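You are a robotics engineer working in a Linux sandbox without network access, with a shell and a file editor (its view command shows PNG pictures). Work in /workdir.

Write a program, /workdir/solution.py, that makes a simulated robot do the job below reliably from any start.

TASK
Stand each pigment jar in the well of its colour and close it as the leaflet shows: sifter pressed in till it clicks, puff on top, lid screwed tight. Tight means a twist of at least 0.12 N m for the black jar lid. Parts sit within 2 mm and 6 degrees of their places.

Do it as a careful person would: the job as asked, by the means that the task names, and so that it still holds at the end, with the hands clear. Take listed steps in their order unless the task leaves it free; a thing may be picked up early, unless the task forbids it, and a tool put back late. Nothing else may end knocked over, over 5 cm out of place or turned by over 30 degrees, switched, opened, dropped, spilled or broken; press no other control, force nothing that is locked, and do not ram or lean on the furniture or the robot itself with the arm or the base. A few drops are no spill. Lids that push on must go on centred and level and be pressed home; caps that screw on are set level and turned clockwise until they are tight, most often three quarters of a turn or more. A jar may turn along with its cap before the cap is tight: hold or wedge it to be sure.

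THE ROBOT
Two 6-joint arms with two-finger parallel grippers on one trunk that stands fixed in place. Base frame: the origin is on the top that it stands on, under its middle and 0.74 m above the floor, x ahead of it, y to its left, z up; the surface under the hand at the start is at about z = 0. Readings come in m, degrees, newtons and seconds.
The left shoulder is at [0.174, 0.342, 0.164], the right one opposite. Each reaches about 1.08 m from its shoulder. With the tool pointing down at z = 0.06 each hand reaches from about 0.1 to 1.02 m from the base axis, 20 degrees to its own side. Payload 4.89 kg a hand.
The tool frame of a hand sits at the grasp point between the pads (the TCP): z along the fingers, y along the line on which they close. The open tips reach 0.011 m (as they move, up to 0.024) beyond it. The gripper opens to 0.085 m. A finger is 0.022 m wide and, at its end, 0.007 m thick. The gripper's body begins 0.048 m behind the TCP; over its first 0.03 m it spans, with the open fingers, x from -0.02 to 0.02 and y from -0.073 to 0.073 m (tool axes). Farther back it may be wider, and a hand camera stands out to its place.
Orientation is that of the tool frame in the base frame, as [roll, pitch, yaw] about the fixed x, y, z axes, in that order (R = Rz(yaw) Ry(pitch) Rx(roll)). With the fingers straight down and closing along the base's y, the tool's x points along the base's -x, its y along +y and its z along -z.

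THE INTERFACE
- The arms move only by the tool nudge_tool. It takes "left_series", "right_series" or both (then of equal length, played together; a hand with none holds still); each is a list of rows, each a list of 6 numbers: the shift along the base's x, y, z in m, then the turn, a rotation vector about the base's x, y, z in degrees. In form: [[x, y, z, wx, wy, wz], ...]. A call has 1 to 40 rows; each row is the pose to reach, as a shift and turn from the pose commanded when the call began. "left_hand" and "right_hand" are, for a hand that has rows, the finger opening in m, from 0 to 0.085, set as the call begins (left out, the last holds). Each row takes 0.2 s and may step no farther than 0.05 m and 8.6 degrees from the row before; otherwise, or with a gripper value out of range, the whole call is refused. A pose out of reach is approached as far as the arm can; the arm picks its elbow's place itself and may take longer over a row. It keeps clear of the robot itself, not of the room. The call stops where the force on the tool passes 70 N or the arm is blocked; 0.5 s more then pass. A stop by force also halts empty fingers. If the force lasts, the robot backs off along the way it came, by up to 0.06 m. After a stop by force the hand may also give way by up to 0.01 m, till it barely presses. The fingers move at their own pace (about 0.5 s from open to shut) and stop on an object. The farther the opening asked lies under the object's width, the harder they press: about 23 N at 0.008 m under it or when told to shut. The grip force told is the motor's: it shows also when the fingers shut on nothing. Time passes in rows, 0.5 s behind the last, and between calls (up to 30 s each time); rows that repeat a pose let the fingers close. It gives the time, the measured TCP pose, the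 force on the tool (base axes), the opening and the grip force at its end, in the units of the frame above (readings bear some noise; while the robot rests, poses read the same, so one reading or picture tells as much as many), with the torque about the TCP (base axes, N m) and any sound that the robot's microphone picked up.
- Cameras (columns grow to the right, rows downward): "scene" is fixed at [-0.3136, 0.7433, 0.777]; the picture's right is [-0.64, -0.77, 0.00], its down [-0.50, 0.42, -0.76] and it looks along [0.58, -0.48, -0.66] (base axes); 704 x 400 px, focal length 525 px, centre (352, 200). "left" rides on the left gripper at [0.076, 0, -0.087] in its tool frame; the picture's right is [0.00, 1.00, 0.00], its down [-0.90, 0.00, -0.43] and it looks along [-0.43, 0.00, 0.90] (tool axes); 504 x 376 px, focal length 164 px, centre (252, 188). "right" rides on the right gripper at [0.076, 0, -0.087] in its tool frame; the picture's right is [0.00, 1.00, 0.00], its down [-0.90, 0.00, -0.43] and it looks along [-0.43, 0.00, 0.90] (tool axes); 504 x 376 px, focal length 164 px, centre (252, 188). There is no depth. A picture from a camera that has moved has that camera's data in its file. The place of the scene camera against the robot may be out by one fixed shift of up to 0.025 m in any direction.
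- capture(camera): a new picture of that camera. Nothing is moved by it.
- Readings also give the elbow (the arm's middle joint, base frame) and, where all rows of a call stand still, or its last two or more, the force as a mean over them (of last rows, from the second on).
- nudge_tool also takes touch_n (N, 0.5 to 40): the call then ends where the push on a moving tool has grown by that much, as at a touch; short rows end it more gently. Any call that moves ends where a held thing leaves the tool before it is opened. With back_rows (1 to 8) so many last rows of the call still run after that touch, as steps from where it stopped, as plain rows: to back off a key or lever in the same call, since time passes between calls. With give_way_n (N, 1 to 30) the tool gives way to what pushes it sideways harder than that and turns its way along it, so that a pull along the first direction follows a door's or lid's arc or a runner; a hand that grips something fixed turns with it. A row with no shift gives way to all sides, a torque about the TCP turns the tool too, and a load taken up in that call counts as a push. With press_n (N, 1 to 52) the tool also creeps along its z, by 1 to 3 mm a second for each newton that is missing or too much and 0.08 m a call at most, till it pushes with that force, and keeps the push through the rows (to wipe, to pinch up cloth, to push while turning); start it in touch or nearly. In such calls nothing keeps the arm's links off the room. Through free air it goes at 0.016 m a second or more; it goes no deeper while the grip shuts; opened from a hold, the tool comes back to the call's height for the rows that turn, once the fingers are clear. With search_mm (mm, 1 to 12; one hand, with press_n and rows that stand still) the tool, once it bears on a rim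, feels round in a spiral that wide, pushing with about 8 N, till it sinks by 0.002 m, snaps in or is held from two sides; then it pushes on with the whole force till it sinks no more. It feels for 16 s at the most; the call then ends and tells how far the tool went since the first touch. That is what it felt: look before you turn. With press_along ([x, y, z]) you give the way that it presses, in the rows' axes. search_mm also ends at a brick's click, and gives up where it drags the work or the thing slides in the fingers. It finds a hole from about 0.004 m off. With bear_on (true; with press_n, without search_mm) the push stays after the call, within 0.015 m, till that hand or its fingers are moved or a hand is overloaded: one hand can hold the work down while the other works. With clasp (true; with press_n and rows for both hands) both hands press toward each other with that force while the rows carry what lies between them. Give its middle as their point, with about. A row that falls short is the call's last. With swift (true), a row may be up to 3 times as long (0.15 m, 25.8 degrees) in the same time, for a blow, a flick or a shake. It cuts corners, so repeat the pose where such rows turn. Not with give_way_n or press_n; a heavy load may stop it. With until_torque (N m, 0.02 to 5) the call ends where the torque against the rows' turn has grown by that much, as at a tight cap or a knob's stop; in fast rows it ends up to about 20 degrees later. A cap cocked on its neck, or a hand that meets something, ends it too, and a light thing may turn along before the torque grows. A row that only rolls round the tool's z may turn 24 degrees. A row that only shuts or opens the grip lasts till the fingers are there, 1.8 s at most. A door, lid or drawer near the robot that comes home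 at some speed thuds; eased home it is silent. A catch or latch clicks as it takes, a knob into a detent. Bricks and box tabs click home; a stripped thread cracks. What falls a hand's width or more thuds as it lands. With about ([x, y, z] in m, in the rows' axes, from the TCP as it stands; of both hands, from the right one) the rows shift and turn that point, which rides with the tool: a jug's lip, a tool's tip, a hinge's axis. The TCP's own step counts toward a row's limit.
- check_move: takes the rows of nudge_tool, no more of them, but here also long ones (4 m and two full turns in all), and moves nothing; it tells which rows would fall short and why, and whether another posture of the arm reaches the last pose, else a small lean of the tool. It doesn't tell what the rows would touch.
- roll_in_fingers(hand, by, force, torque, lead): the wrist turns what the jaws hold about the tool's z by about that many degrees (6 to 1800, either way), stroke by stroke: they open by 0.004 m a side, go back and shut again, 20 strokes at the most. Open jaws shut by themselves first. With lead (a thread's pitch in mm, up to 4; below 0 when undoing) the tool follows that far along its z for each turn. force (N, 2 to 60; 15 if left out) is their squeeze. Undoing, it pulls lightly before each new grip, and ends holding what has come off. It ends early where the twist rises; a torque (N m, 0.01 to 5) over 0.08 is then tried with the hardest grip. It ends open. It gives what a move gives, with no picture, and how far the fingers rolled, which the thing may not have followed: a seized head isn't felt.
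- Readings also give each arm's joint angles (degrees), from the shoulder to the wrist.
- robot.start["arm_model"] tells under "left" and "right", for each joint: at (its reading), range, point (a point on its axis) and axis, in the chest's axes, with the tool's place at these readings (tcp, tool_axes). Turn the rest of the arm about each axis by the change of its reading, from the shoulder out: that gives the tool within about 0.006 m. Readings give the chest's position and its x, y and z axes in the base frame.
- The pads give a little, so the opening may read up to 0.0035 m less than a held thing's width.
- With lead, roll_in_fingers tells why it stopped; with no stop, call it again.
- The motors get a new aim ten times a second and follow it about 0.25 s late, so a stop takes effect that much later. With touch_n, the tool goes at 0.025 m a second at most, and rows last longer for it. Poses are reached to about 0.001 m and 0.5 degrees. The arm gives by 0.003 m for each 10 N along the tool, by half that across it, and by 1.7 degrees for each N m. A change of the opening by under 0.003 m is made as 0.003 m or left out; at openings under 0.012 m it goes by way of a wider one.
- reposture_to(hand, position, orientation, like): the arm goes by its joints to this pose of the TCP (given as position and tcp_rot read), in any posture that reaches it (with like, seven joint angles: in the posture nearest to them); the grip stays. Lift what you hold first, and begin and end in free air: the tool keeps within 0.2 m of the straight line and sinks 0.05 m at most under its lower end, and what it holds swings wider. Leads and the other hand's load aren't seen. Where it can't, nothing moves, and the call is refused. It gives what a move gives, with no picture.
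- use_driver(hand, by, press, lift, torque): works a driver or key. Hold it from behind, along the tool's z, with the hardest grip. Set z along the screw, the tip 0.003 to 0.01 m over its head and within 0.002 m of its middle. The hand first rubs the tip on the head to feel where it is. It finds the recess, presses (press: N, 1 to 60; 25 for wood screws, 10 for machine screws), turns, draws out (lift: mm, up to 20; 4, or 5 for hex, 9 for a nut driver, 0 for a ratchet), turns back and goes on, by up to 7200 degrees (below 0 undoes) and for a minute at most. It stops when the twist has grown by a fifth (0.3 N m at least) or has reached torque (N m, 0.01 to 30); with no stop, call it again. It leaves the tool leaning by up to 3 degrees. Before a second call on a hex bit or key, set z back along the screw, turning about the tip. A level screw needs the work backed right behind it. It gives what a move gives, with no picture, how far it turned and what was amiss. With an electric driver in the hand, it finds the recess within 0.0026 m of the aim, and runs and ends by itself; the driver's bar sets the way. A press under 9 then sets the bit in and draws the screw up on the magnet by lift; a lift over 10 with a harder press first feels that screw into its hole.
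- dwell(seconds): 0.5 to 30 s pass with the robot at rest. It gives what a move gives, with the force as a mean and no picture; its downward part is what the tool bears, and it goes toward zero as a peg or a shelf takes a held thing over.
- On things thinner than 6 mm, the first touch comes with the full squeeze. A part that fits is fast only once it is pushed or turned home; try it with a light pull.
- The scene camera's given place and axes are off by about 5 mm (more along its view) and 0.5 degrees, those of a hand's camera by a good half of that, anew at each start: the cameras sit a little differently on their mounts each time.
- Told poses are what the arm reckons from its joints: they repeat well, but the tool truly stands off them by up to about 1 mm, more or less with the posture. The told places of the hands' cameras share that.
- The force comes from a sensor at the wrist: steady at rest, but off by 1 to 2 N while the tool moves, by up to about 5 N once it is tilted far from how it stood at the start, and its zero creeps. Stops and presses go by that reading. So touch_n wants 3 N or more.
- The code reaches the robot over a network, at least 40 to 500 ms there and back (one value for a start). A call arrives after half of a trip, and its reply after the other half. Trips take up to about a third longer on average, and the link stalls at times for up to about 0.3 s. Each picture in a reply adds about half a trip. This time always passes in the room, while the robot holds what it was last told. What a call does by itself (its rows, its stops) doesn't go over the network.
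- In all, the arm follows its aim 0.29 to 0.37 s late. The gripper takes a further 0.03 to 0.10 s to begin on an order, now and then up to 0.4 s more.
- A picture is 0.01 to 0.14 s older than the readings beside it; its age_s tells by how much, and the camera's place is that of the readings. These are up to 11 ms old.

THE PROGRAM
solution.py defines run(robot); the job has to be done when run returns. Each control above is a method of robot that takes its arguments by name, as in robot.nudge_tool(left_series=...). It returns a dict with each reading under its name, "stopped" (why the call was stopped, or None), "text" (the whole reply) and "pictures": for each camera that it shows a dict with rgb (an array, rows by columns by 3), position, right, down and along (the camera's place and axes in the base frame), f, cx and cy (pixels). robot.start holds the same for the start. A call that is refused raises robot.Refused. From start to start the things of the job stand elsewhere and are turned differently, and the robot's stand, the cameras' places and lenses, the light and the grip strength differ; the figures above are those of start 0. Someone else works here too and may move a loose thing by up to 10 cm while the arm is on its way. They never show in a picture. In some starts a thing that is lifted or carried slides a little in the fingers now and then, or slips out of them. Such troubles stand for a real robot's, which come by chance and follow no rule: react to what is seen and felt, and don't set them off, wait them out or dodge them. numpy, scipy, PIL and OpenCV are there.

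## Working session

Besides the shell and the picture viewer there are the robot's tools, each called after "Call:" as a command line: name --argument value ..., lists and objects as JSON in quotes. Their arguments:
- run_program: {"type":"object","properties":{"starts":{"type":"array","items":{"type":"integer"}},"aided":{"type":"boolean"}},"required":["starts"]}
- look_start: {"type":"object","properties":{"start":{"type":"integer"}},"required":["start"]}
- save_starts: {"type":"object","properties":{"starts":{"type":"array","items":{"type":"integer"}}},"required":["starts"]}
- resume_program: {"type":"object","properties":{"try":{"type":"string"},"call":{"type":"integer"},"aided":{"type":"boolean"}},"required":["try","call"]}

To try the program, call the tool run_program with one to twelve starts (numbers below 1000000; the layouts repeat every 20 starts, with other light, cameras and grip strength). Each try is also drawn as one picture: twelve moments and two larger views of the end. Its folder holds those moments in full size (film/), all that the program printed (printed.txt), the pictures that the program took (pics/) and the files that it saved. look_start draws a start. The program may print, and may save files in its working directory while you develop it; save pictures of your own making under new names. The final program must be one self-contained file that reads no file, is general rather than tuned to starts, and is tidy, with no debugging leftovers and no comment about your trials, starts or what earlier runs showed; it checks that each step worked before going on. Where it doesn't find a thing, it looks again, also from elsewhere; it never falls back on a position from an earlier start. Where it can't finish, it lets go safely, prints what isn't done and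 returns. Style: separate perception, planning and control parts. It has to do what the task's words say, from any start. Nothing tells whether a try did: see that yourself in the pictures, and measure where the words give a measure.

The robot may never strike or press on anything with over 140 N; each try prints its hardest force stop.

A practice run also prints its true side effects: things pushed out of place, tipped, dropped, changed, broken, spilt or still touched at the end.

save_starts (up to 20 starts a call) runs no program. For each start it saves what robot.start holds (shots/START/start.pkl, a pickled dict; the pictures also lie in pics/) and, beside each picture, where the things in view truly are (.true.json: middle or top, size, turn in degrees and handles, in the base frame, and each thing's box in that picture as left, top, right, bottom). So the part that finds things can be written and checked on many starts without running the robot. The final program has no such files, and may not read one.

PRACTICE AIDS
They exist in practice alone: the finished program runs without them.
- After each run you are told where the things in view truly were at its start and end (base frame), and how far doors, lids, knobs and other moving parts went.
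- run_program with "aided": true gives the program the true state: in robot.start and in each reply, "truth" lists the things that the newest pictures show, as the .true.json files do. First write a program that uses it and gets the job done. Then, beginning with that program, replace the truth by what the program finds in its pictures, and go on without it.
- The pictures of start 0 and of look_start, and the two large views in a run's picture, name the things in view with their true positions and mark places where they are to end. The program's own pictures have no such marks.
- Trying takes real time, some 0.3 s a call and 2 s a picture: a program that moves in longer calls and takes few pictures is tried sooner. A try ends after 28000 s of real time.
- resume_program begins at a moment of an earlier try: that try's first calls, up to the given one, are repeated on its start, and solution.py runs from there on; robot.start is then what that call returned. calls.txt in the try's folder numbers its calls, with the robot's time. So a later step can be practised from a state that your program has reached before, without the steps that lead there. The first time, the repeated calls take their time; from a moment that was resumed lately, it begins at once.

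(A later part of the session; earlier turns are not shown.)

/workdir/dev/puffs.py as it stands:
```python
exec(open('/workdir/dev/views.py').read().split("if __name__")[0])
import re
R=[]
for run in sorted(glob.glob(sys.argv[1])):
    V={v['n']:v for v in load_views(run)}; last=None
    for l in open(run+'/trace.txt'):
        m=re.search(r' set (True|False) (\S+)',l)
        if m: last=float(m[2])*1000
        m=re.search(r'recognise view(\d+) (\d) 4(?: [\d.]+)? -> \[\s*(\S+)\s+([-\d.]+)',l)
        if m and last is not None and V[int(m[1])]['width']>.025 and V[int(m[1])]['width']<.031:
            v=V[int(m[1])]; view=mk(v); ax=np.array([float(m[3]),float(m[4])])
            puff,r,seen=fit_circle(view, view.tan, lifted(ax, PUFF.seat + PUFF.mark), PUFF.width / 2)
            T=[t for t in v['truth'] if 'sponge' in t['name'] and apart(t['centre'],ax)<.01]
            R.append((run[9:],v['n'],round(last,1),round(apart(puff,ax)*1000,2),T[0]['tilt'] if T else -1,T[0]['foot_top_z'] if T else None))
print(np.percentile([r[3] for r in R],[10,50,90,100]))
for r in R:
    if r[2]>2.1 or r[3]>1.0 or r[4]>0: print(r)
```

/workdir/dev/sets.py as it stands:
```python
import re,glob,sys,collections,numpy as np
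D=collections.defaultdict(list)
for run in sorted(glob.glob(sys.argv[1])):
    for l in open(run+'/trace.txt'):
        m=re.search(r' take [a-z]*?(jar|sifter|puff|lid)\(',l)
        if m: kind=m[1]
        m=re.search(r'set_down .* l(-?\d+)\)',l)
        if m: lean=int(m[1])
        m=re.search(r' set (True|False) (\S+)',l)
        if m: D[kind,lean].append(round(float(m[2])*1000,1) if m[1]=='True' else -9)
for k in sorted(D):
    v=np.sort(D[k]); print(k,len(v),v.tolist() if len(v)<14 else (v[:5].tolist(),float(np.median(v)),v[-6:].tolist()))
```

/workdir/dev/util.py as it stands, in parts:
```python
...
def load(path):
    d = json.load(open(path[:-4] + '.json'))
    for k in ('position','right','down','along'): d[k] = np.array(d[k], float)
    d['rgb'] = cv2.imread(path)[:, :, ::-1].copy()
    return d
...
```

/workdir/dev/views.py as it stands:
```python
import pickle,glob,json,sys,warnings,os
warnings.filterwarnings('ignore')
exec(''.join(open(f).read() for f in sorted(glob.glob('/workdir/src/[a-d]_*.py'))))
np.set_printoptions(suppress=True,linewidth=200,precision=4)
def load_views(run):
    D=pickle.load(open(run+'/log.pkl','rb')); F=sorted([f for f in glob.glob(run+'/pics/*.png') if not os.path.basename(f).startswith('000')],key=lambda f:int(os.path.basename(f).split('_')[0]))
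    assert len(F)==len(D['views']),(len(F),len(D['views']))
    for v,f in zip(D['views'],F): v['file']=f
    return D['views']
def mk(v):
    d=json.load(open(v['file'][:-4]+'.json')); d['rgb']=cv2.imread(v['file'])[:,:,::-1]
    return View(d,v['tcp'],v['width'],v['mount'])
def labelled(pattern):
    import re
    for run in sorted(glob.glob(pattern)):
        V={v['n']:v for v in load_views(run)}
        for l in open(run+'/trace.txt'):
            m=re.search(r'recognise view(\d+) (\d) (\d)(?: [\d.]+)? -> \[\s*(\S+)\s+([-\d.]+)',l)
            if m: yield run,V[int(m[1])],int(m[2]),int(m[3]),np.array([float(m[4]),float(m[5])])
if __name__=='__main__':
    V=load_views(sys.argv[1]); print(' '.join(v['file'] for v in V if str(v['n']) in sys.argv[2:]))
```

Call:
run_program --starts '[100,103,105,107,108,109,111,112,113,115,116,117]' --aided true

```text
start 100: the program ran to its end; ended at 1247 s after 697 calls; force stops 0; side effects: none; picture: runs/019_start100/film.png
truly, at the start (base frame, m): jar block middle [0.346, 0.17, 0.01], turned -15.0 degrees; red pigment jar middle [0.258, 0.506, 0.018], turned -90.0 degrees; sponge puff middle [0.351, -0.027, 0.012], turned -91.0 degrees; yellow pigment jar middle [0.196, 0.543, 0.018], turned -90.0 degrees; sponge puff middle [0.351, -0.102, 0.012], turned -91.0 degrees; teal pigment jar middle [0.259, 0.431, 0.018], turned -90.0 degrees; sponge puff middle [0.35, -0.177, 0.012], turned -91.0 degrees; purple pigment jar middle [0.197, 0.393, 0.018], turned -90.0 degrees; sponge puff middle [0.413, -0.065, 0.012], turned -91.0 degrees; pink pigment jar middle [0.197, 0.468, 0.018], turned -90.0 degrees; sponge puff middle [0.412, -0.14, 0.012], turned -91.0 degrees; white sifter middle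 [0.326, 0.544, 0.009], turned -90.0 degrees; black jar lid middle [0.221, -0.026, 0.015], turned -91.0 degrees; white sifter middle [0.327, 0.469, 0.009], turned -90.0 degrees; black jar lid middle [0.221, -0.101, 0.015], turned -91.0 degrees; white sifter middle [0.327, 0.394, 0.009], turned -90.0 degrees
truly, at the end (base frame, m): jar block middle [0.346, 0.17, 0.01], turned -15.0 degrees; red pigment jar middle [0.294, 0.216, 0.024], turned -107.0 degrees; yellow pigment jar middle [0.354, 0.2, 0.024], turned -107.0 degrees; teal pigment jar middle [0.414, 0.184, 0.024], turned -107.0 degrees; purple pigment jar middle [0.308, 0.148, 0.024], turned -107.0 degrees; pink pigment jar middle [0.368, 0.132, 0.024], turned -107.0 degrees; black jar lid middle [0.414, 0.184, 0.039], turned -32.0 degrees; black jar lid middle [0.354, 0.2, 0.039], turned -43.0 degrees; black jar lid middle [0.368, 0.132, 0.039], turned -62.0 degrees; black jar lid middle [0.294, 0.216, 0.039], turned -63.0 degrees; black jar lid middle [0.308, 0.148, 0.039], turned -62.0 degrees; right pigment jar tray middle [0.313, -0.102, 0.007], turned -91.0 degrees
All five jars stand in their wells, closed tight.
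calls 697 pics 113 robot s 1246 cpu 66 setbacks 0

start 103: the program ran to its end; ended at 1468 s after 758 calls; force stops 0; side effects: none; picture: runs/019_start103/film.png
truly, at the start (base frame, m): jar block middle [0.261, 0.148, 0.01], turned -9.0 degrees; red pigment jar middle [0.32, 0.507, 0.018], turned -98.0 degrees; sponge puff middle [0.398, -0.023, 0.012], turned -88.0 degrees; yellow pigment jar middle [0.263, 0.553, 0.018], turned -98.0 degrees; sponge puff middle [0.401, -0.098, 0.012], turned -88.0 degrees; teal pigment jar middle [0.31, 0.433, 0.018], turned -98.0 degrees; sponge puff middle [0.404, -0.173, 0.012], turned -88.0 degrees; purple pigment jar middle [0.244, 0.404, 0.018], turned -98.0 degrees; sponge puff middle [0.462, -0.058, 0.012], turned -88.0 degrees; pink pigment jar middle [0.254, 0.478, 0.018], turned -98.0 degrees; sponge puff middle [0.465, -0.132, 0.012], turned -88.0 degrees; white sifter middle [0.392, 0.535, 0.009], turned -98.0 degrees; black jar lid middle [0.268, -0.028, 0.015], turned -88.0 degrees; white sifter middle [0.382, 0.461, 0.009], turned -98.0 degrees; black jar lid middle [0.271, -0.103, 0.015], turned -88.0 degrees; white sifter middle [0.372, 0.387, 0.009], turned -98.0 degrees
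truly, at the end (base frame, m): jar block middle [0.262, 0.147, 0.01], turned -9.0 degrees; red pigment jar middle [0.205, 0.188, 0.024], turned 169.0 degrees; yellow pigment jar middle [0.267, 0.178, 0.024], turned 169.0 degrees; teal pigment jar middle [0.328, 0.168, 0.024], turned 169.0 degrees; purple pigment jar middle [0.226, 0.122, 0.024], turned -101.0 degrees; pink pigment jar middle [0.287, 0.112, 0.024], turned -101.0 degrees; sponge puff middle [0.287, 0.113, 0.043], turned -121.0 degrees; white sifter middle [0.287, 0.112, 0.038], turned -164.0 degrees; black jar lid middle [0.287, 0.112, 0.039], turned -75.0 degrees; black jar lid middle [0.205, 0.188, 0.039], turned -60.0 degrees; black jar lid middle [0.226, 0.122, 0.039], turned -74.0 degrees; black jar lid middle [0.267, 0.178, 0.039], turned -75.0 degrees; black jar lid middle [0.328, 0.168, 0.039], turned -60.0 degrees; folded peach t-shirt middle [0.355, 1.048, 0.031], turned -89.0 degrees; folded peach t-shirt middle [0.358, 1.052, 0.01], turned -91.0 degrees; right pigment jar tray middle [0.363, -0.099, 0.007], turned -88.0 degrees
All five jars stand in their wells, closed tight.
calls 758 pics 123 robot s 1468 cpu 68 setbacks 3

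start 105: the program ran to its end; ended at 1247 s after 719 calls; force stops 0; side effects: none; picture: runs/019_start105/film.png
truly, at the start (base frame, m): jar block middle [0.263, 0.167, 0.01], turned -1.0 degrees; red pigment jar middle [0.314, 0.523, 0.018], turned -91.0 degrees; sponge puff middle [0.387, -0.039, 0.012], turned -92.0 degrees; yellow pigment jar middle [0.253, 0.561, 0.018], turned -91.0 degrees; sponge puff middle [0.384, -0.114, 0.012], turned -92.0 degrees; teal pigment jar middle [0.313, 0.448, 0.018], turned -91.0 degrees; sponge puff middle [0.381, -0.189, 0.012], turned -92.0 degrees; purple pigment jar middle [0.251, 0.411, 0.018], turned -91.0 degrees; sponge puff middle [0.447, -0.079, 0.012], turned -92.0 degrees; pink pigment jar middle [0.252, 0.486, 0.018], turned -91.0 degrees; sponge puff middle [0.444, -0.154, 0.012], turned -92.0 degrees; white sifter middle [0.383, 0.56, 0.009], turned -91.0 degrees; black jar lid middle [0.257, -0.034, 0.015], turned -92.0 degrees; white sifter middle [0.382, 0.485, 0.009], turned -91.0 degrees; black jar lid middle [0.254, -0.109, 0.015], turned -92.0 degrees; white sifter middle [0.381, 0.41, 0.009], turned -91.0 degrees
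truly, at the end (base frame, m): jar block middle [0.264, 0.167, 0.01], turned -1.0 degrees; red pigment jar middle [0.202, 0.199, 0.024], turned 177.0 degrees; yellow pigment jar middle [0.264, 0.198, 0.024], turned 177.0 degrees; teal pigment jar middle [0.326, 0.197, 0.024], turned -93.0 degrees; purple pigment jar middle [0.232, 0.136, 0.024], turned -93.0 degrees; pink pigment jar middle [0.294, 0.136, 0.024], turned -93.0 degrees; black jar lid middle [0.202, 0.199, 0.039], turned -79.0 degrees; black jar lid middle [0.326, 0.197, 0.039], turned -49.0 degrees; black jar lid middle [0.294, 0.136, 0.039], turned -64.0 degrees; black jar lid middle [0.264, 0.198, 0.039], turned -64.0 degrees; black jar lid middle [0.232, 0.136, 0.039], turned -65.0 degrees; folded peach t-shirt middle [0.355, 1.048, 0.031], turned -89.0 degrees; folded peach t-shirt middle [0.358, 1.052, 0.01], turned -91.0 degrees; right pigment jar tray middle [0.346, -0.112, 0.007], turned -92.0 degrees
All five jars stand in their wells, closed tight.
calls 719 pics 116 robot s 1247 cpu 70 setbacks 1

start 107: the program ran to its end; ended at 1524 s after 710 calls; force stops 0; side effects: none; picture: runs/019_start107/film.png
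truly, at the start (base frame, m): jar block middle [0.265, 0.177, 0.01], turned 106.0 degrees; red pigment jar middle [0.319, 0.498, 0.018], turned -89.0 degrees; sponge puff middle [0.374, -0.036, 0.012], turned -87.0 degrees; yellow pigment jar middle [0.257, 0.534, 0.018], turned -89.0 degrees; sponge puff middle [0.377, -0.111, 0.012], turned -87.0 degrees; teal pigment jar middle [0.321, 0.423, 0.018], turned -89.0 degrees; sponge puff middle [0.381, -0.186, 0.012], turned -87.0 degrees; purple pigment jar middle [0.26, 0.384, 0.018], turned -89.0 degrees; sponge puff middle [0.437, -0.07, 0.012], turned -87.0 degrees; pink pigment jar middle [0.258, 0.459, 0.018], turned -89.0 degrees; sponge puff middle [0.441, -0.145, 0.012], turned -87.0 degrees; white sifter middle [0.387, 0.537, 0.009], turned -89.0 degrees; white sifter middle [0.388, 0.462, 0.009], turned -89.0 degrees; black jar lid middle [0.248, -0.117, 0.015], turned -87.0 degrees; white sifter middle [0.39, 0.387, 0.009], turned -89.0 degrees; black jar lid middle [0.251, -0.192, 0.015], turned -87.0 degrees
truly, at the end (base frame, m): jar block middle [0.265, 0.177, 0.01], turned 106.0 degrees; red pigment jar middle [0.252, 0.109, 0.024], turned 104.0 degrees; yellow pigment jar middle [0.235, 0.168, 0.024], turned 104.0 degrees; teal pigment jar middle [0.218, 0.228, 0.024], turned -76.0 degrees; purple pigment jar middle [0.303, 0.155, 0.024], turned -76.0 degrees; pink pigment jar middle [0.286, 0.215, 0.024], turned -76.0 degrees; black jar lid middle [0.252, 0.109, 0.039], turned -59.0 degrees; black jar lid middle [0.218, 0.228, 0.039], turned -44.0 degrees; black jar lid middle [0.286, 0.215, 0.039], turned -44.0 degrees; black jar lid middle [0.235, 0.168, 0.039], turned -74.0 degrees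; black jar lid middle [0.303, 0.155, 0.039], turned -59.0 degrees; right pigment jar tray middle [0.34, -0.113, 0.007], turned -87.0 degrees
All five jars stand in their wells, closed tight.
calls 710 pics 115 robot s 1524 cpu 79 setbacks 0

start 108: the program ran to its end; ended at 1316 s after 723 calls; force stops 0; side effects: none; picture: runs/019_start108/film.png
truly, at the start (base frame, m): jar block middle [0.392, 0.159, 0.01], turned 168.0 degrees; red pigment jar middle [0.319, 0.493, 0.018], turned -91.0 degrees; sponge puff middle [0.375, -0.032, 0.012], turned -88.0 degrees; yellow pigment jar middle [0.258, 0.531, 0.018], turned -91.0 degrees; sponge puff middle [0.378, -0.107, 0.012], turned -88.0 degrees; teal pigment jar middle [0.319, 0.418, 0.018], turned -91.0 degrees; sponge puff middle [0.38, -0.182, 0.012], turned -88.0 degrees; purple pigment jar middle [0.256, 0.381, 0.018], turned -91.0 degrees; sponge puff middle [0.439, -0.068, 0.012], turned -88.0 degrees; pink pigment jar middle [0.257, 0.456, 0.018], turned -91.0 degrees; sponge puff middle [0.441, -0.143, 0.012], turned -88.0 degrees; white sifter middle [0.388, 0.529, 0.009], turned -91.0 degrees; black jar lid middle [0.246, -0.037, 0.015], turned -88.0 degrees; white sifter middle [0.387, 0.454, 0.009], turned -91.0 degrees; black jar lid middle [0.248, -0.112, 0.015], turned -88.0 degrees; white sifter middle [0.386, 0.379, 0.009], turned -91.0 degrees
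truly, at the end (base frame, m): jar block middle [0.392, 0.159, 0.01], turned 168.0 degrees; red pigment jar middle [0.446, 0.116, 0.024], turned 166.0 degrees; yellow pigment jar middle [0.386, 0.129, 0.024], turned 166.0 degrees; teal pigment jar middle [0.325, 0.142, 0.024], turned -104.0 degrees; sponge puff middle [0.368, 0.196, 0.043], turned -62.0 degrees; purple pigment jar middle [0.429, 0.183, 0.024], turned -104.0 degrees; pink pigment jar middle [0.368, 0.196, 0.024], turned -104.0 degrees; white sifter middle [0.368, 0.196, 0.038], turned -153.0 degrees; black jar lid middle [0.368, 0.196, 0.039], turned -91.0 degrees; black jar lid middle [0.386, 0.129, 0.039], turned -60.0 degrees; black jar lid middle [0.429, 0.183, 0.039], turned -45.0 degrees; black jar lid middle [0.446, 0.116, 0.039], turned -75.0 degrees; black jar lid middle [0.325, 0.142, 0.039], turned -60.0 degrees; right pigment jar tray middle [0.34, -0.109, 0.007], turned -88.0 degrees
All five jars stand in their wells, closed tight.
calls 723 pics 119 robot s 1316 cpu 83 setbacks 1

start 109: the program ran to its end; ended at 1374 s after 710 calls; force stops 0; side effects: none; picture: runs/019_start109/film.png
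truly, at the start (base frame, m): jar block middle [0.307, 0.196, 0.01], turned -23.0 degrees; red pigment jar middle [0.314, 0.5, 0.018], turned -93.0 degrees; sponge puff middle [0.394, -0.047, 0.012], turned -95.0 degrees; yellow pigment jar middle [0.255, 0.541, 0.018], turned -93.0 degrees; sponge puff middle [0.388, -0.122, 0.012], turned -95.0 degrees; teal pigment jar middle [0.31, 0.425, 0.018], turned -93.0 degrees; sponge puff middle [0.382, -0.197, 0.012], turned -95.0 degrees; purple pigment jar middle [0.246, 0.391, 0.018], turned -93.0 degrees; sponge puff middle [0.453, -0.089, 0.012], turned -95.0 degrees; pink pigment jar middle [0.25, 0.466, 0.018], turned -93.0 degrees; sponge puff middle [0.447, -0.164, 0.012], turned -95.0 degrees; white sifter middle [0.384, 0.533, 0.009], turned -93.0 degrees; black jar lid middle [0.265, -0.037, 0.015], turned -95.0 degrees; white sifter middle [0.38, 0.458, 0.009], turned -93.0 degrees; black jar lid middle [0.259, -0.111, 0.015], turned -95.0 degrees; white sifter middle [0.375, 0.383, 0.009], turned -93.0 degrees
truly, at the end (base frame, m): jar block middle [0.307, 0.197, 0.01], turned -23.0 degrees; red pigment jar middle [0.262, 0.249, 0.024], turned 155.0 degrees; yellow pigment jar middle [0.32, 0.225, 0.024], turned 155.0 degrees; teal pigment jar middle [0.377, 0.201, 0.024], turned -115.0 degrees; purple pigment jar middle [0.267, 0.18, 0.024], turned -115.0 degrees; pink pigment jar middle [0.324, 0.156, 0.024], turned -115.0 degrees; black jar lid middle [0.262, 0.249, 0.039], turned -66.0 degrees; black jar lid middle [0.377, 0.201, 0.039], turned -51.0 degrees; black jar lid middle [0.324, 0.156, 0.039], turned -66.0 degrees; black jar lid middle [0.32, 0.225, 0.039], turned -66.0 degrees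; black jar lid middle [0.267, 0.18, 0.039], turned -66.0 degrees; right pigment jar tray middle [0.35, -0.119, 0.007], turned -95.0 degrees
All five jars stand in their wells, closed tight.
calls 710 pics 115 robot s 1374 cpu 69 setbacks 0

start 111: the program ran to its end; ended at 1222 s after 711 calls; force stops 0; side effects: none; picture: runs/019_start111/film.png
truly, at the start (base frame, m): jar block middle [0.327, 0.182, 0.01], turned 119.0 degrees; red pigment jar middle [0.313, 0.502, 0.018], turned -94.0 degrees; sponge puff middle [0.38, -0.027, 0.012], turned -90.0 degrees; yellow pigment jar middle [0.254, 0.544, 0.018], turned -94.0 degrees; sponge puff middle [0.379, -0.102, 0.012], turned -90.0 degrees; teal pigment jar middle [0.308, 0.427, 0.018], turned -94.0 degrees; sponge puff middle [0.379, -0.177, 0.012], turned -90.0 degrees; purple pigment jar middle [0.243, 0.394, 0.018], turned -94.0 degrees; sponge puff middle [0.442, -0.065, 0.012], turned -90.0 degrees; pink pigment jar middle [0.249, 0.469, 0.018], turned -94.0 degrees; sponge puff middle [0.441, -0.14, 0.012], turned -90.0 degrees; white sifter middle [0.383, 0.534, 0.009], turned -94.0 degrees; black jar lid middle [0.25, -0.026, 0.015], turned -90.0 degrees; white sifter middle [0.378, 0.46, 0.009], turned -94.0 degrees; black jar lid middle [0.249, -0.101, 0.015], turned -90.0 degrees; white sifter middle [0.373, 0.385, 0.009], turned -94.0 degrees
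truly, at the end (base frame, m): jar block middle [0.327, 0.182, 0.01], turned 118.0 degrees; red pigment jar middle [0.33, 0.113, 0.024], turned 116.0 degrees; yellow pigment jar middle [0.3, 0.167, 0.024], turned 116.0 degrees; teal pigment jar middle [0.271, 0.222, 0.024], turned -64.0 degrees; sponge puff middle [0.34, 0.223, 0.043], turned -62.0 degrees; purple pigment jar middle [0.369, 0.169, 0.024], turned -154.0 degrees; pink pigment jar middle [0.34, 0.224, 0.024], turned -64.0 degrees; white sifter middle [0.34, 0.224, 0.038], turned -156.0 degrees; black jar lid middle [0.34, 0.224, 0.039], turned -78.0 degrees; black jar lid middle [0.3, 0.167, 0.039], turned -62.0 degrees; black jar lid middle [0.369, 0.169, 0.039], turned -44.0 degrees; black jar lid middle [0.33, 0.113, 0.039], turned -71.0 degrees; black jar lid middle [0.271, 0.222, 0.039], turned -47.0 degrees; right pigment jar tray middle [0.341, -0.102, 0.007], turned -90.0 degrees
All five jars stand in their wells, closed tight.
calls 711 pics 116 robot s 1222 cpu 65 setbacks 0

start 112: the program ran to its end; ended at 1582 s after 770 calls; force stops 0; side effects: none; picture: runs/019_start112/film.png
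truly, at the start (base frame, m): jar block middle [0.367, 0.171, 0.01], turned 38.0 degrees; red pigment jar middle [0.322, 0.525, 0.018], turned -96.0 degrees; sponge puff middle [0.382, -0.044, 0.012], turned -85.0 degrees; yellow pigment jar middle [0.264, 0.569, 0.018], turned -96.0 degrees; sponge puff middle [0.389, -0.119, 0.012], turned -85.0 degrees; teal pigment jar middle [0.313, 0.451, 0.018], turned -96.0 degrees; sponge puff middle [0.396, -0.194, 0.012], turned -85.0 degrees; purple pigment jar middle [0.248, 0.42, 0.018], turned -96.0 degrees; sponge puff middle [0.447, -0.076, 0.012], turned -85.0 degrees; pink pigment jar middle [0.256, 0.495, 0.018], turned -96.0 degrees; sponge puff middle [0.454, -0.151, 0.012], turned -85.0 degrees; white sifter middle [0.393, 0.555, 0.009], turned -96.0 degrees; black jar lid middle [0.253, -0.056, 0.015], turned -85.0 degrees; white sifter middle [0.385, 0.481, 0.009], turned -96.0 degrees; black jar lid middle [0.259, -0.131, 0.015], turned -85.0 degrees; white sifter middle [0.377, 0.406, 0.009], turned -96.0 degrees
truly, at the end (base frame, m): jar block middle [0.367, 0.171, 0.01], turned 37.0 degrees; red pigment jar middle [0.299, 0.158, 0.024], turned 125.0 degrees; yellow pigment jar middle [0.348, 0.195, 0.024], turned 125.0 degrees; teal pigment jar middle [0.398, 0.233, 0.024], turned -55.0 degrees; purple pigment jar middle [0.361, 0.127, 0.024], turned -145.0 degrees; pink pigment jar middle [0.411, 0.165, 0.024], turned -145.0 degrees; black jar lid middle [0.348, 0.195, 0.039], turned -72.0 degrees; black jar lid middle [0.398, 0.233, 0.039], turned -42.0 degrees; black jar lid middle [0.411, 0.165, 0.039], turned -42.0 degrees; black jar lid middle [0.299, 0.158, 0.039], turned -57.0 degrees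; black jar lid middle [0.361, 0.127, 0.039], turned -57.0 degrees; right pigment jar tray middle [0.351, -0.122, 0.007], turned -85.0 degrees
All five jars stand in their wells, closed tight.
calls 770 pics 122 robot s 1582 cpu 70 setbacks 2

start 113: the program ran to its end; ended at 1360 s after 706 calls; force stops 0; side effects: none; picture: runs/019_start113/film.png
truly, at the start (base frame, m): jar block middle [0.384, 0.186, 0.01], turned 142.0 degrees; red pigment jar middle [0.339, 0.503, 0.018], turned -91.0 degrees; sponge puff middle [0.384, -0.026, 0.012], turned -93.0 degrees; yellow pigment jar middle [0.278, 0.541, 0.018], turned -91.0 degrees; sponge puff middle [0.381, -0.101, 0.012], turned -93.0 degrees; teal pigment jar middle [0.338, 0.428, 0.018], turned -91.0 degrees; sponge puff middle [0.378, -0.176, 0.012], turned -93.0 degrees; purple pigment jar middle [0.276, 0.391, 0.018], turned -91.0 degrees; sponge puff middle [0.445, -0.066, 0.012], turned -93.0 degrees; pink pigment jar middle [0.277, 0.466, 0.018], turned -91.0 degrees; sponge puff middle [0.441, -0.141, 0.012], turned -93.0 degrees; white sifter middle [0.408, 0.54, 0.009], turned -91.0 degrees; black jar lid middle [0.255, -0.02, 0.015], turned -93.0 degrees; white sifter middle [0.407, 0.465, 0.009], turned -91.0 degrees; black jar lid middle [0.251, -0.095, 0.015], turned -93.0 degrees; white sifter middle [0.406, 0.39, 0.009], turned -91.0 degrees
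truly, at the end (base frame, m): jar block middle [0.384, 0.186, 0.01], turned 142.0 degrees; red pigment jar middle [0.414, 0.123, 0.024], turned -130.0 degrees; yellow pigment jar middle [0.365, 0.162, 0.024], turned 140.0 degrees; teal pigment jar middle [0.316, 0.2, 0.024], turned -130.0 degrees; purple pigment jar middle [0.427, 0.191, 0.024], turned -130.0 degrees; pink pigment jar middle [0.378, 0.229, 0.024], turned -130.0 degrees; black jar lid middle [0.316, 0.2, 0.039], turned -65.0 degrees; black jar lid middle [0.365, 0.162, 0.039], turned -50.0 degrees; black jar lid middle [0.378, 0.229, 0.039], turned -50.0 degrees; black jar lid middle [0.414, 0.123, 0.039], turned -78.0 degrees; black jar lid middle [0.427, 0.191, 0.039], turned -50.0 degrees; right pigment jar tray middle [0.343, -0.099, 0.007], turned -93.0 degrees
All five jars stand in their wells, closed tight.
calls 706 pics 115 robot s 1360 cpu 72 setbacks 0

start 115: the program ran to its end; ended at 1217 s after 719 calls; force stops 0; side effects: none; picture: runs/019_start115/film.png
truly, at the start (base frame, m): jar block middle [0.312, 0.18, 0.01], turned -10.0 degrees; red pigment jar middle [0.327, 0.498, 0.018], turned -90.0 degrees; sponge puff middle [0.373, -0.026, 0.012], turned -87.0 degrees; yellow pigment jar middle [0.265, 0.535, 0.018], turned -90.0 degrees; sponge puff middle [0.377, -0.1, 0.012], turned -87.0 degrees; teal pigment jar middle [0.327, 0.423, 0.018], turned -90.0 degrees; sponge puff middle [0.381, -0.175, 0.012], turned -87.0 degrees; purple pigment jar middle [0.265, 0.385, 0.018], turned -90.0 degrees; sponge puff middle [0.437, -0.06, 0.012], turned -87.0 degrees; pink pigment jar middle [0.265, 0.46, 0.018], turned -90.0 degrees; sponge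 puff middle [0.441, -0.135, 0.012], turned -87.0 degrees; white sifter middle [0.395, 0.535, 0.009], turned -90.0 degrees; black jar lid middle [0.243, -0.032, 0.015], turned -87.0 degrees; white sifter middle [0.395, 0.46, 0.009], turned -90.0 degrees; black jar lid middle [0.247, -0.107, 0.015], turned -87.0 degrees; white sifter middle [0.395, 0.385, 0.009], turned -90.0 degrees
truly, at the end (base frame, m): jar block middle [0.312, 0.18, 0.01], turned -10.0 degrees; red pigment jar middle [0.256, 0.221, 0.024], turned -102.0 degrees; yellow pigment jar middle [0.318, 0.21, 0.024], turned -102.0 degrees; teal pigment jar middle [0.379, 0.2, 0.024], turned -102.0 degrees; purple pigment jar middle [0.276, 0.155, 0.024], turned -102.0 degrees; pink pigment jar middle [0.338, 0.144, 0.024], turned -102.0 degrees; black jar lid middle [0.256, 0.221, 0.039], turned -59.0 degrees; black jar lid middle [0.379, 0.2, 0.039], turned -44.0 degrees; black jar lid middle [0.338, 0.144, 0.039], turned -60.0 degrees; black jar lid middle [0.318, 0.21, 0.039], turned -59.0 degrees; black jar lid middle [0.276, 0.155, 0.039], turned -59.0 degrees; folded peach t-shirt middle [0.355, 1.048, 0.031], turned -89.0 degrees; folded peach t-shirt middle [0.358, 1.052, 0.01], turned -91.0 degrees; right pigment jar tray middle [0.339, -0.102, 0.007], turned -87.0 degrees
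All five jars stand in their wells, closed tight.
calls 719 pics 115 robot s 1217 cpu 65 setbacks 0

start 116: the program ran to its end; ended at 1339 s after 712 calls; force stops 0; side effects: none; picture: runs/019_start116/film.png
truly, at the start (base frame, m): jar block middle [0.285, 0.191, 0.01], turned 62.0 degrees; red pigment jar middle [0.336, 0.515, 0.018], turned -90.0 degrees; sponge puff middle [0.388, -0.033, 0.012], turned -96.0 degrees; yellow pigment jar middle [0.275, 0.552, 0.018], turned -90.0 degrees; sponge puff middle [0.38, -0.108, 0.012], turned -96.0 degrees; teal pigment jar middle [0.336, 0.44, 0.018], turned -90.0 degrees; sponge puff middle [0.371, -0.182, 0.012], turned -96.0 degrees; purple pigment jar middle [0.274, 0.402, 0.018], turned -90.0 degrees; sponge puff middle [0.446, -0.077, 0.012], turned -96.0 degrees; pink pigment jar middle [0.274, 0.477, 0.018], turned -90.0 degrees; sponge puff middle [0.437, -0.152, 0.012], turned -96.0 degrees; white sifter middle [0.405, 0.552, 0.009], turned -90.0 degrees; black jar lid middle [0.259, -0.018, 0.015], turned -96.0 degrees; white sifter middle [0.404, 0.477, 0.009], turned -90.0 degrees; black jar lid middle [0.251, -0.093, 0.015], turned -96.0 degrees; white sifter middle [0.404, 0.402, 0.009], turned -90.0 degrees
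truly, at the end (base frame, m): jar block middle [0.285, 0.191, 0.01], turned 62.0 degrees; red pigment jar middle [0.229, 0.151, 0.024], turned 150.0 degrees; yellow pigment jar middle [0.258, 0.206, 0.024], turned 150.0 degrees; teal pigment jar middle [0.287, 0.26, 0.024], turned -120.0 degrees; purple pigment jar middle [0.298, 0.149, 0.024], turned -120.0 degrees; pink pigment jar middle [0.327, 0.204, 0.024], turned -120.0 degrees; black jar lid middle [0.229, 0.151, 0.039], turned -83.0 degrees; black jar lid middle [0.287, 0.26, 0.039], turned -39.0 degrees; black jar lid middle [0.327, 0.204, 0.039], turned -53.0 degrees; black jar lid middle [0.258, 0.206, 0.039], turned -69.0 degrees; black jar lid middle [0.298, 0.149, 0.039], turned -68.0 degrees; right pigment jar tray middle [0.342, -0.103, 0.007], turned -96.0 degrees
All five jars stand in their wells, closed tight.
calls 712 pics 115 robot s 1339 cpu 58 setbacks 1

start 117: the program ran to its end; ended at 1355 s after 710 calls; force stops 0; side effects: none; picture: runs/019_start117/film.png
truly, at the start (base frame, m): jar block middle [0.288, 0.168, 0.01], turned -39.0 degrees; red pigment jar middle [0.32, 0.514, 0.018], turned -90.0 degrees; sponge puff middle [0.398, -0.036, 0.012], turned -90.0 degrees; yellow pigment jar middle [0.258, 0.552, 0.018], turned -90.0 degrees; sponge puff middle [0.398, -0.111, 0.012], turned -90.0 degrees; teal pigment jar middle [0.32, 0.439, 0.018], turned -90.0 degrees; sponge puff middle [0.398, -0.186, 0.012], turned -90.0 degrees; purple pigment jar middle [0.258, 0.402, 0.018], turned -90.0 degrees; sponge puff middle [0.46, -0.074, 0.012], turned -90.0 degrees; pink pigment jar middle [0.258, 0.477, 0.018], turned -90.0 degrees; sponge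 puff middle [0.46, -0.149, 0.012], turned -90.0 degrees; white sifter middle [0.388, 0.552, 0.009], turned -90.0 degrees; black jar lid middle [0.268, -0.036, 0.015], turned -90.0 degrees; white sifter middle [0.388, 0.477, 0.009], turned -90.0 degrees; black jar lid middle [0.268, -0.111, 0.015], turned -90.0 degrees; white sifter middle [0.388, 0.402, 0.009], turned -90.0 degrees
truly, at the end (base frame, m): jar block middle [0.288, 0.168, 0.01], turned -39.0 degrees; red pigment jar middle [0.26, 0.232, 0.024], turned 139.0 degrees; yellow pigment jar middle [0.308, 0.192, 0.024], turned 139.0 degrees; teal pigment jar middle [0.356, 0.153, 0.024], turned -131.0 degrees; purple pigment jar middle [0.244, 0.164, 0.024], turned -131.0 degrees; pink pigment jar middle [0.292, 0.125, 0.024], turned -131.0 degrees; black jar lid middle [0.26, 0.232, 0.039], turned -62.0 degrees; black jar lid middle [0.356, 0.153, 0.039], turned -62.0 degrees; black jar lid middle [0.292, 0.125, 0.039], turned -63.0 degrees; black jar lid middle [0.308, 0.192, 0.039], turned -62.0 degrees; black jar lid middle [0.244, 0.164, 0.039], turned -77.0 degrees; right pigment jar tray middle [0.36, -0.111, 0.007], turned -90.0 degrees
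All five jars stand in their wells, closed tight.
calls 710 pics 114 robot s 1355 cpu 64 setbacks 0
```

```bash
cd /workdir && rm -rf keep/src_019 && cp -r src keep/src_019; grep SETBACK runs/019_start*/trace.txt | cut -c10-120; python dev/sets.py 'runs/019_start*'; python dev/slides.py 'runs/019_start*' | grep -v "jar.*dz [23]\.[0-9] .*" | cut -c1-260; python dev/puffs.py 'runs/019_start*'; cat dev/ends.py | head -30
```

```text
start103/trace.txt: 117  223.1 !! SETBACK in set_down the jar did not go into its place
start103/trace.txt: 205  383.7 !! SETBACK in take the fingers did not close on the sifter
start103/trace.txt: 211  391.2 !! SETBACK in approach the sifter was moved
start105/trace.txt: 256  418.1 !! SETBACK in approach the sifter was moved
start108/trace.txt: 131  248.6 !! SETBACK in approach the jar was moved
start112/trace.txt: 118  245.0 !! SETBACK in set_down the jar did not go into its place
start112/trace.txt: 383  727.7 !! SETBACK in approach the puff was moved
start116/trace.txt: 254  450.5 !! SETBACK in approach the sifter was moved
('jar', 0) 28 ([0.6, 0.6, 0.7, 0.8, 0.8], 1.1, [1.6, 1.6, 1.8, 2.6, 3.8, 3.9])
('jar', 5) 4 [2.0, 2.1, 2.2, 3.1]
('jar', 10) 13 [2.1, 2.2, 2.3, 2.3, 2.5, 2.5, 2.5, 2.6, 2.7, 2.8, 2.8, 2.9, 3.1]
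('jar', 15) 14 ([2.8, 2.8, 2.8, 3.0, 3.0], 3.1, [3.1, 3.2, 3.4, 3.4, 3.5, 4.7])
('jar', 20) 1 [3.2]
('jar', 25) 1 [3.3]
('jar', 30) 1 [3.2]
('lid', 0) 60 ([-3.9, -3.6, -0.4, -0.4, -0.4], 0.0, [0.2, 0.3, 0.3, 0.3, 0.3, 0.3])
('puff', 0) 60 ([0.7, 0.9, 0.9, 1.0, 1.1], 1.7, [2.1, 2.1, 2.3, 2.4, 2.5, 2.9])
('sifter', 0) 60 ([-0.4, -0.4, -0.4, -0.3, -0.3], 0.3, [0.8, 0.8, 0.9, 1.0, 1.0, 1.1])
start103 take# 6 pink jar 181 dz 4.7  w34.0/37 w34.0/36 w34.0/37 [[-0.8 -0.1  4.4] t3] w34.0/37 w34.0/37@45.6 w34.0/37@45.6 w42.8/0 w42.8/0 w42.8/0
start103 take# 7  sifter 202 dz None  w18.0/0 w26.8/0 w26.8/0 w36.0/0 w44.9/0
start111 take# 19  lid 591 dz -3.6  w33.9/42 w33.9/42 w33.9/41 w33.9/42 w33.9/42@63.4 w42.7/0 w42.7/0 w42.7/0
start112 take# 14  puff 391 dz 2.4  w18.4/6 w18.4/6 w18.4/6 [[-0.   0.1  2.6] t0] w18.4/6 w18.4/7@67.6 w18.4/7@67.6 w28.8/0 w28.8/0 w28.8/0
start113 take# 15  puff 396 dz 2.9  w18.5/8 w18.5/7 w18.1/8 [[-0.7 -0.6  2.4] t1] w18.1/7 w18.1/8@67.6 w18.1/7@67.6 w28.8/0 w28.8/0 w28.8/0 w28.8/0
start113 take# 16  lid 418 dz -3.9  w33.6/41 w33.6/40 w33.2/41 w33.2/41 w33.2/41@63.4 w43.3/0 w43.3/0 w43.3/0
start115 take# 13  puff 356 dz 2.3  w18.3/7 w18.3/7 w18.3/8 [[ 0.8  0.4 -0.6] t2] w18.3/7 w17.0/22@66.9 w17.0/22@66.8 w29.1/0 w29.1/0 w28.8/0
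start115 take# 15  puff 398 dz 2.5  w18.3/7 w18.3/7 w18.3/8 [[ 0.9  0.9 -0.7] t1] w18.3/7 w18.3/7@66.8 w18.3/7@66.8 w28.8/0 w28.8/0 w28.8/0 w28.8/0
[0.15  0.415 0.663 1.7  ]
('start112', 406, 2.4, 0.49, 0, [0.039, 0.047])
('start112', 428, 1.4, 1.7, 0, [0.039, 0.047])
('start113', 411, 2.9, 0.7, 0, [0.039, 0.047])
('start115', 371, 2.3, 0.12, 0, [0.039, 0.047])
('start115', 413, 2.5, 0.62, 0, [0.039, 0.047])
exec(open('/workdir/dev/views.py').read().split("if __name__")[0])
for run in sorted(glob.glob(sys.argv[1])):
    D=pickle.load(open(run+'/log.pkl','rb')); last={}
    for l in D['log']:
        for t in l['out'].get('truth') or []:
            if 'pigment' in t['name'] or 'block' in t['name']: last[t['name']]=t
    b=last.pop('jar block'); B=Block(np.array(b['centre'][:2]),b['yaw'])
    print(run[5:],'block',b['centre'][:2],b['yaw'],[(k[:3],float(wrap(t['yaw']-b['yaw'],90)),round(1000*min(apart(t['centre'],B.well(i)) for i in range(5)),1),t['tilt']) for k,t in last.items()])
```

```bash
cd /workdir && python - <<'EOF'
import re,glob,pickle,numpy as np,collections
T=[];A=[];S=collections.Counter();Fm=[]
for run in sorted(glob.glob('runs/01[79]_start*')):
    for l in open(run+'/trace.txt'):
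        m=re.search(r'stroke (\S+) (\S+) (\S+)',l)
        if m and float(m[3])>=.24: T.append(float(m[3])); A.append(float(m[2]))
    L=pickle.load(open(run+'/log.pkl','rb'))['log']; f=0
    for e in L:
        for l in e['out']['text'].splitlines():
            if l.startswith('heard'): S[l]+=1
        for s in ('left','right'):
            if s+'_ft_force' in e['out']: f=max(f,np.linalg.norm(e['out'][s+'_ft_force']))
    Fm.append(round(float(f)))
print(len(T),np.percentile(T,[0,10,50,90,100]),np.percentile(A,[0,2,10,50,90,98,100])); print(S); print(Fm)
EOF
grep -h " press " runs/01[79]_start*/trace.txt | grep -v "press [0-4]$" | awk '{print $4, $5,$6}' | sort | awk '{a[$2 $3]++} END{for(k in a) print k,a[k]}'; python dev/ends.py 'runs/019_start*' | cut -c1-220
```

```text
118 [0.24 0.25 0.34 0.46 0.59] [1076.7972   1078.07401  1083.00027  1084.14945  1085.96132  1089.359708
 1091.1005  ]
Counter({'heard: snap': 120})
[7, 7, 6, 8, 5, 6, 6, 6, 5, 6, 6, 6, 5, 7, 7, 6, 6, 6, 7, 5, 5, 6, 5, 6]
heard:snap 120
019_start100 block [0.346, 0.17] -15.0 [('red', -2.0, 0.1, 0), ('yel', -2.0, 0.1, 0), ('tea', -2.0, 0.1, 0), ('pur', -2.0, 0.1, 0), ('pin', -2.0, 0.1, 0)]
019_start103 block [0.262, 0.147] -9.0 [('red', -2.0, 0.9, 0), ('yel', -2.0, 0.4, 0), ('tea', -2.0, 0.1, 0), ('pur', -2.0, 0.9, 0), ('pin', -2.0, 0.9, 0)]
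019_start105 block [0.264, 0.167] -1.0 [('red', -2.0, 0.6, 0), ('yel', -2.0, 0.5, 0), ('tea', -2.0, 0.5, 0), ('pur', -2.0, 0.7, 0), ('pin', -2.0, 0.7, 0)]
019_start107 block [0.265, 0.177] 106.0 [('red', -2.0, 0.3, 0), ('yel', -2.0, 0.5, 0), ('tea', -2.0, 0.1, 0), ('pur', -2.0, 0.8, 0), ('pin', -2.0, 0.4, 0)]
019_start108 block [0.392, 0.159] 168.0 [('red', -2.0, 0.3, 0), ('yel', -2.0, 0.5, 0), ('tea', -2.0, 0.4, 0), ('pur', -2.0, 0.3, 0), ('pin', -2.0, 0.3, 0)]
019_start109 block [0.307, 0.197] -23.0 [('red', -2.0, 0.8, 0), ('yel', -2.0, 1.0, 0), ('tea', -2.0, 0.9, 0), ('pur', -2.0, 0.9, 0), ('pin', -2.0, 0.7, 0)]
019_start111 block [0.327, 0.182] 118.0 [('red', -2.0, 1.3, 0), ('yel', -2.0, 0.6, 0), ('tea', -2.0, 0.5, 0), ('pur', -2.0, 0.2, 0), ('pin', -2.0, 0.2, 0)]
019_start112 block [0.367, 0.171] 37.0 [('red', -2.0, 0.5, 0), ('yel', -2.0, 0.8, 0), ('tea', -2.0, 0.2, 0), ('pur', -2.0, 0.6, 0), ('pin', -2.0, 0.6, 0)]
019_start113 block [0.384, 0.186] 142.0 [('red', -2.0, 0.5, 0), ('yel', -2.0, 0.4, 0), ('tea', -2.0, 0.3, 0), ('pur', -2.0, 0.6, 0), ('pin', -2.0, 0.8, 0)]
019_start115 block [0.312, 0.18] -10.0 [('red', -2.0, 0.4, 0), ('yel', -2.0, 0.8, 0), ('tea', -2.0, 0.6, 0), ('pur', -2.0, 0.2, 0), ('pin', -2.0, 0.9, 0), ('rig', 13.0, 246.1, 0), ('lef', 10.0, 252.6, 0)]
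019_start116 block [0.285, 0.191] 62.0 [('red', -2.0, 0.5, 0), ('yel', -2.0, 0.6, 0), ('tea', -2.0, 0.4, 0), ('pur', -2.0, 0.2, 0), ('pin', -2.0, 0.2, 0)]
019_start117 block [0.288, 0.168] -39.0 [('red', -2.0, 1.1, 0), ('yel', -2.0, 0.5, 0), ('tea', -2.0, 0.3, 0), ('pur', -2.0, 0.7, 0), ('pin', -2.0, 0.8, 0)]
```

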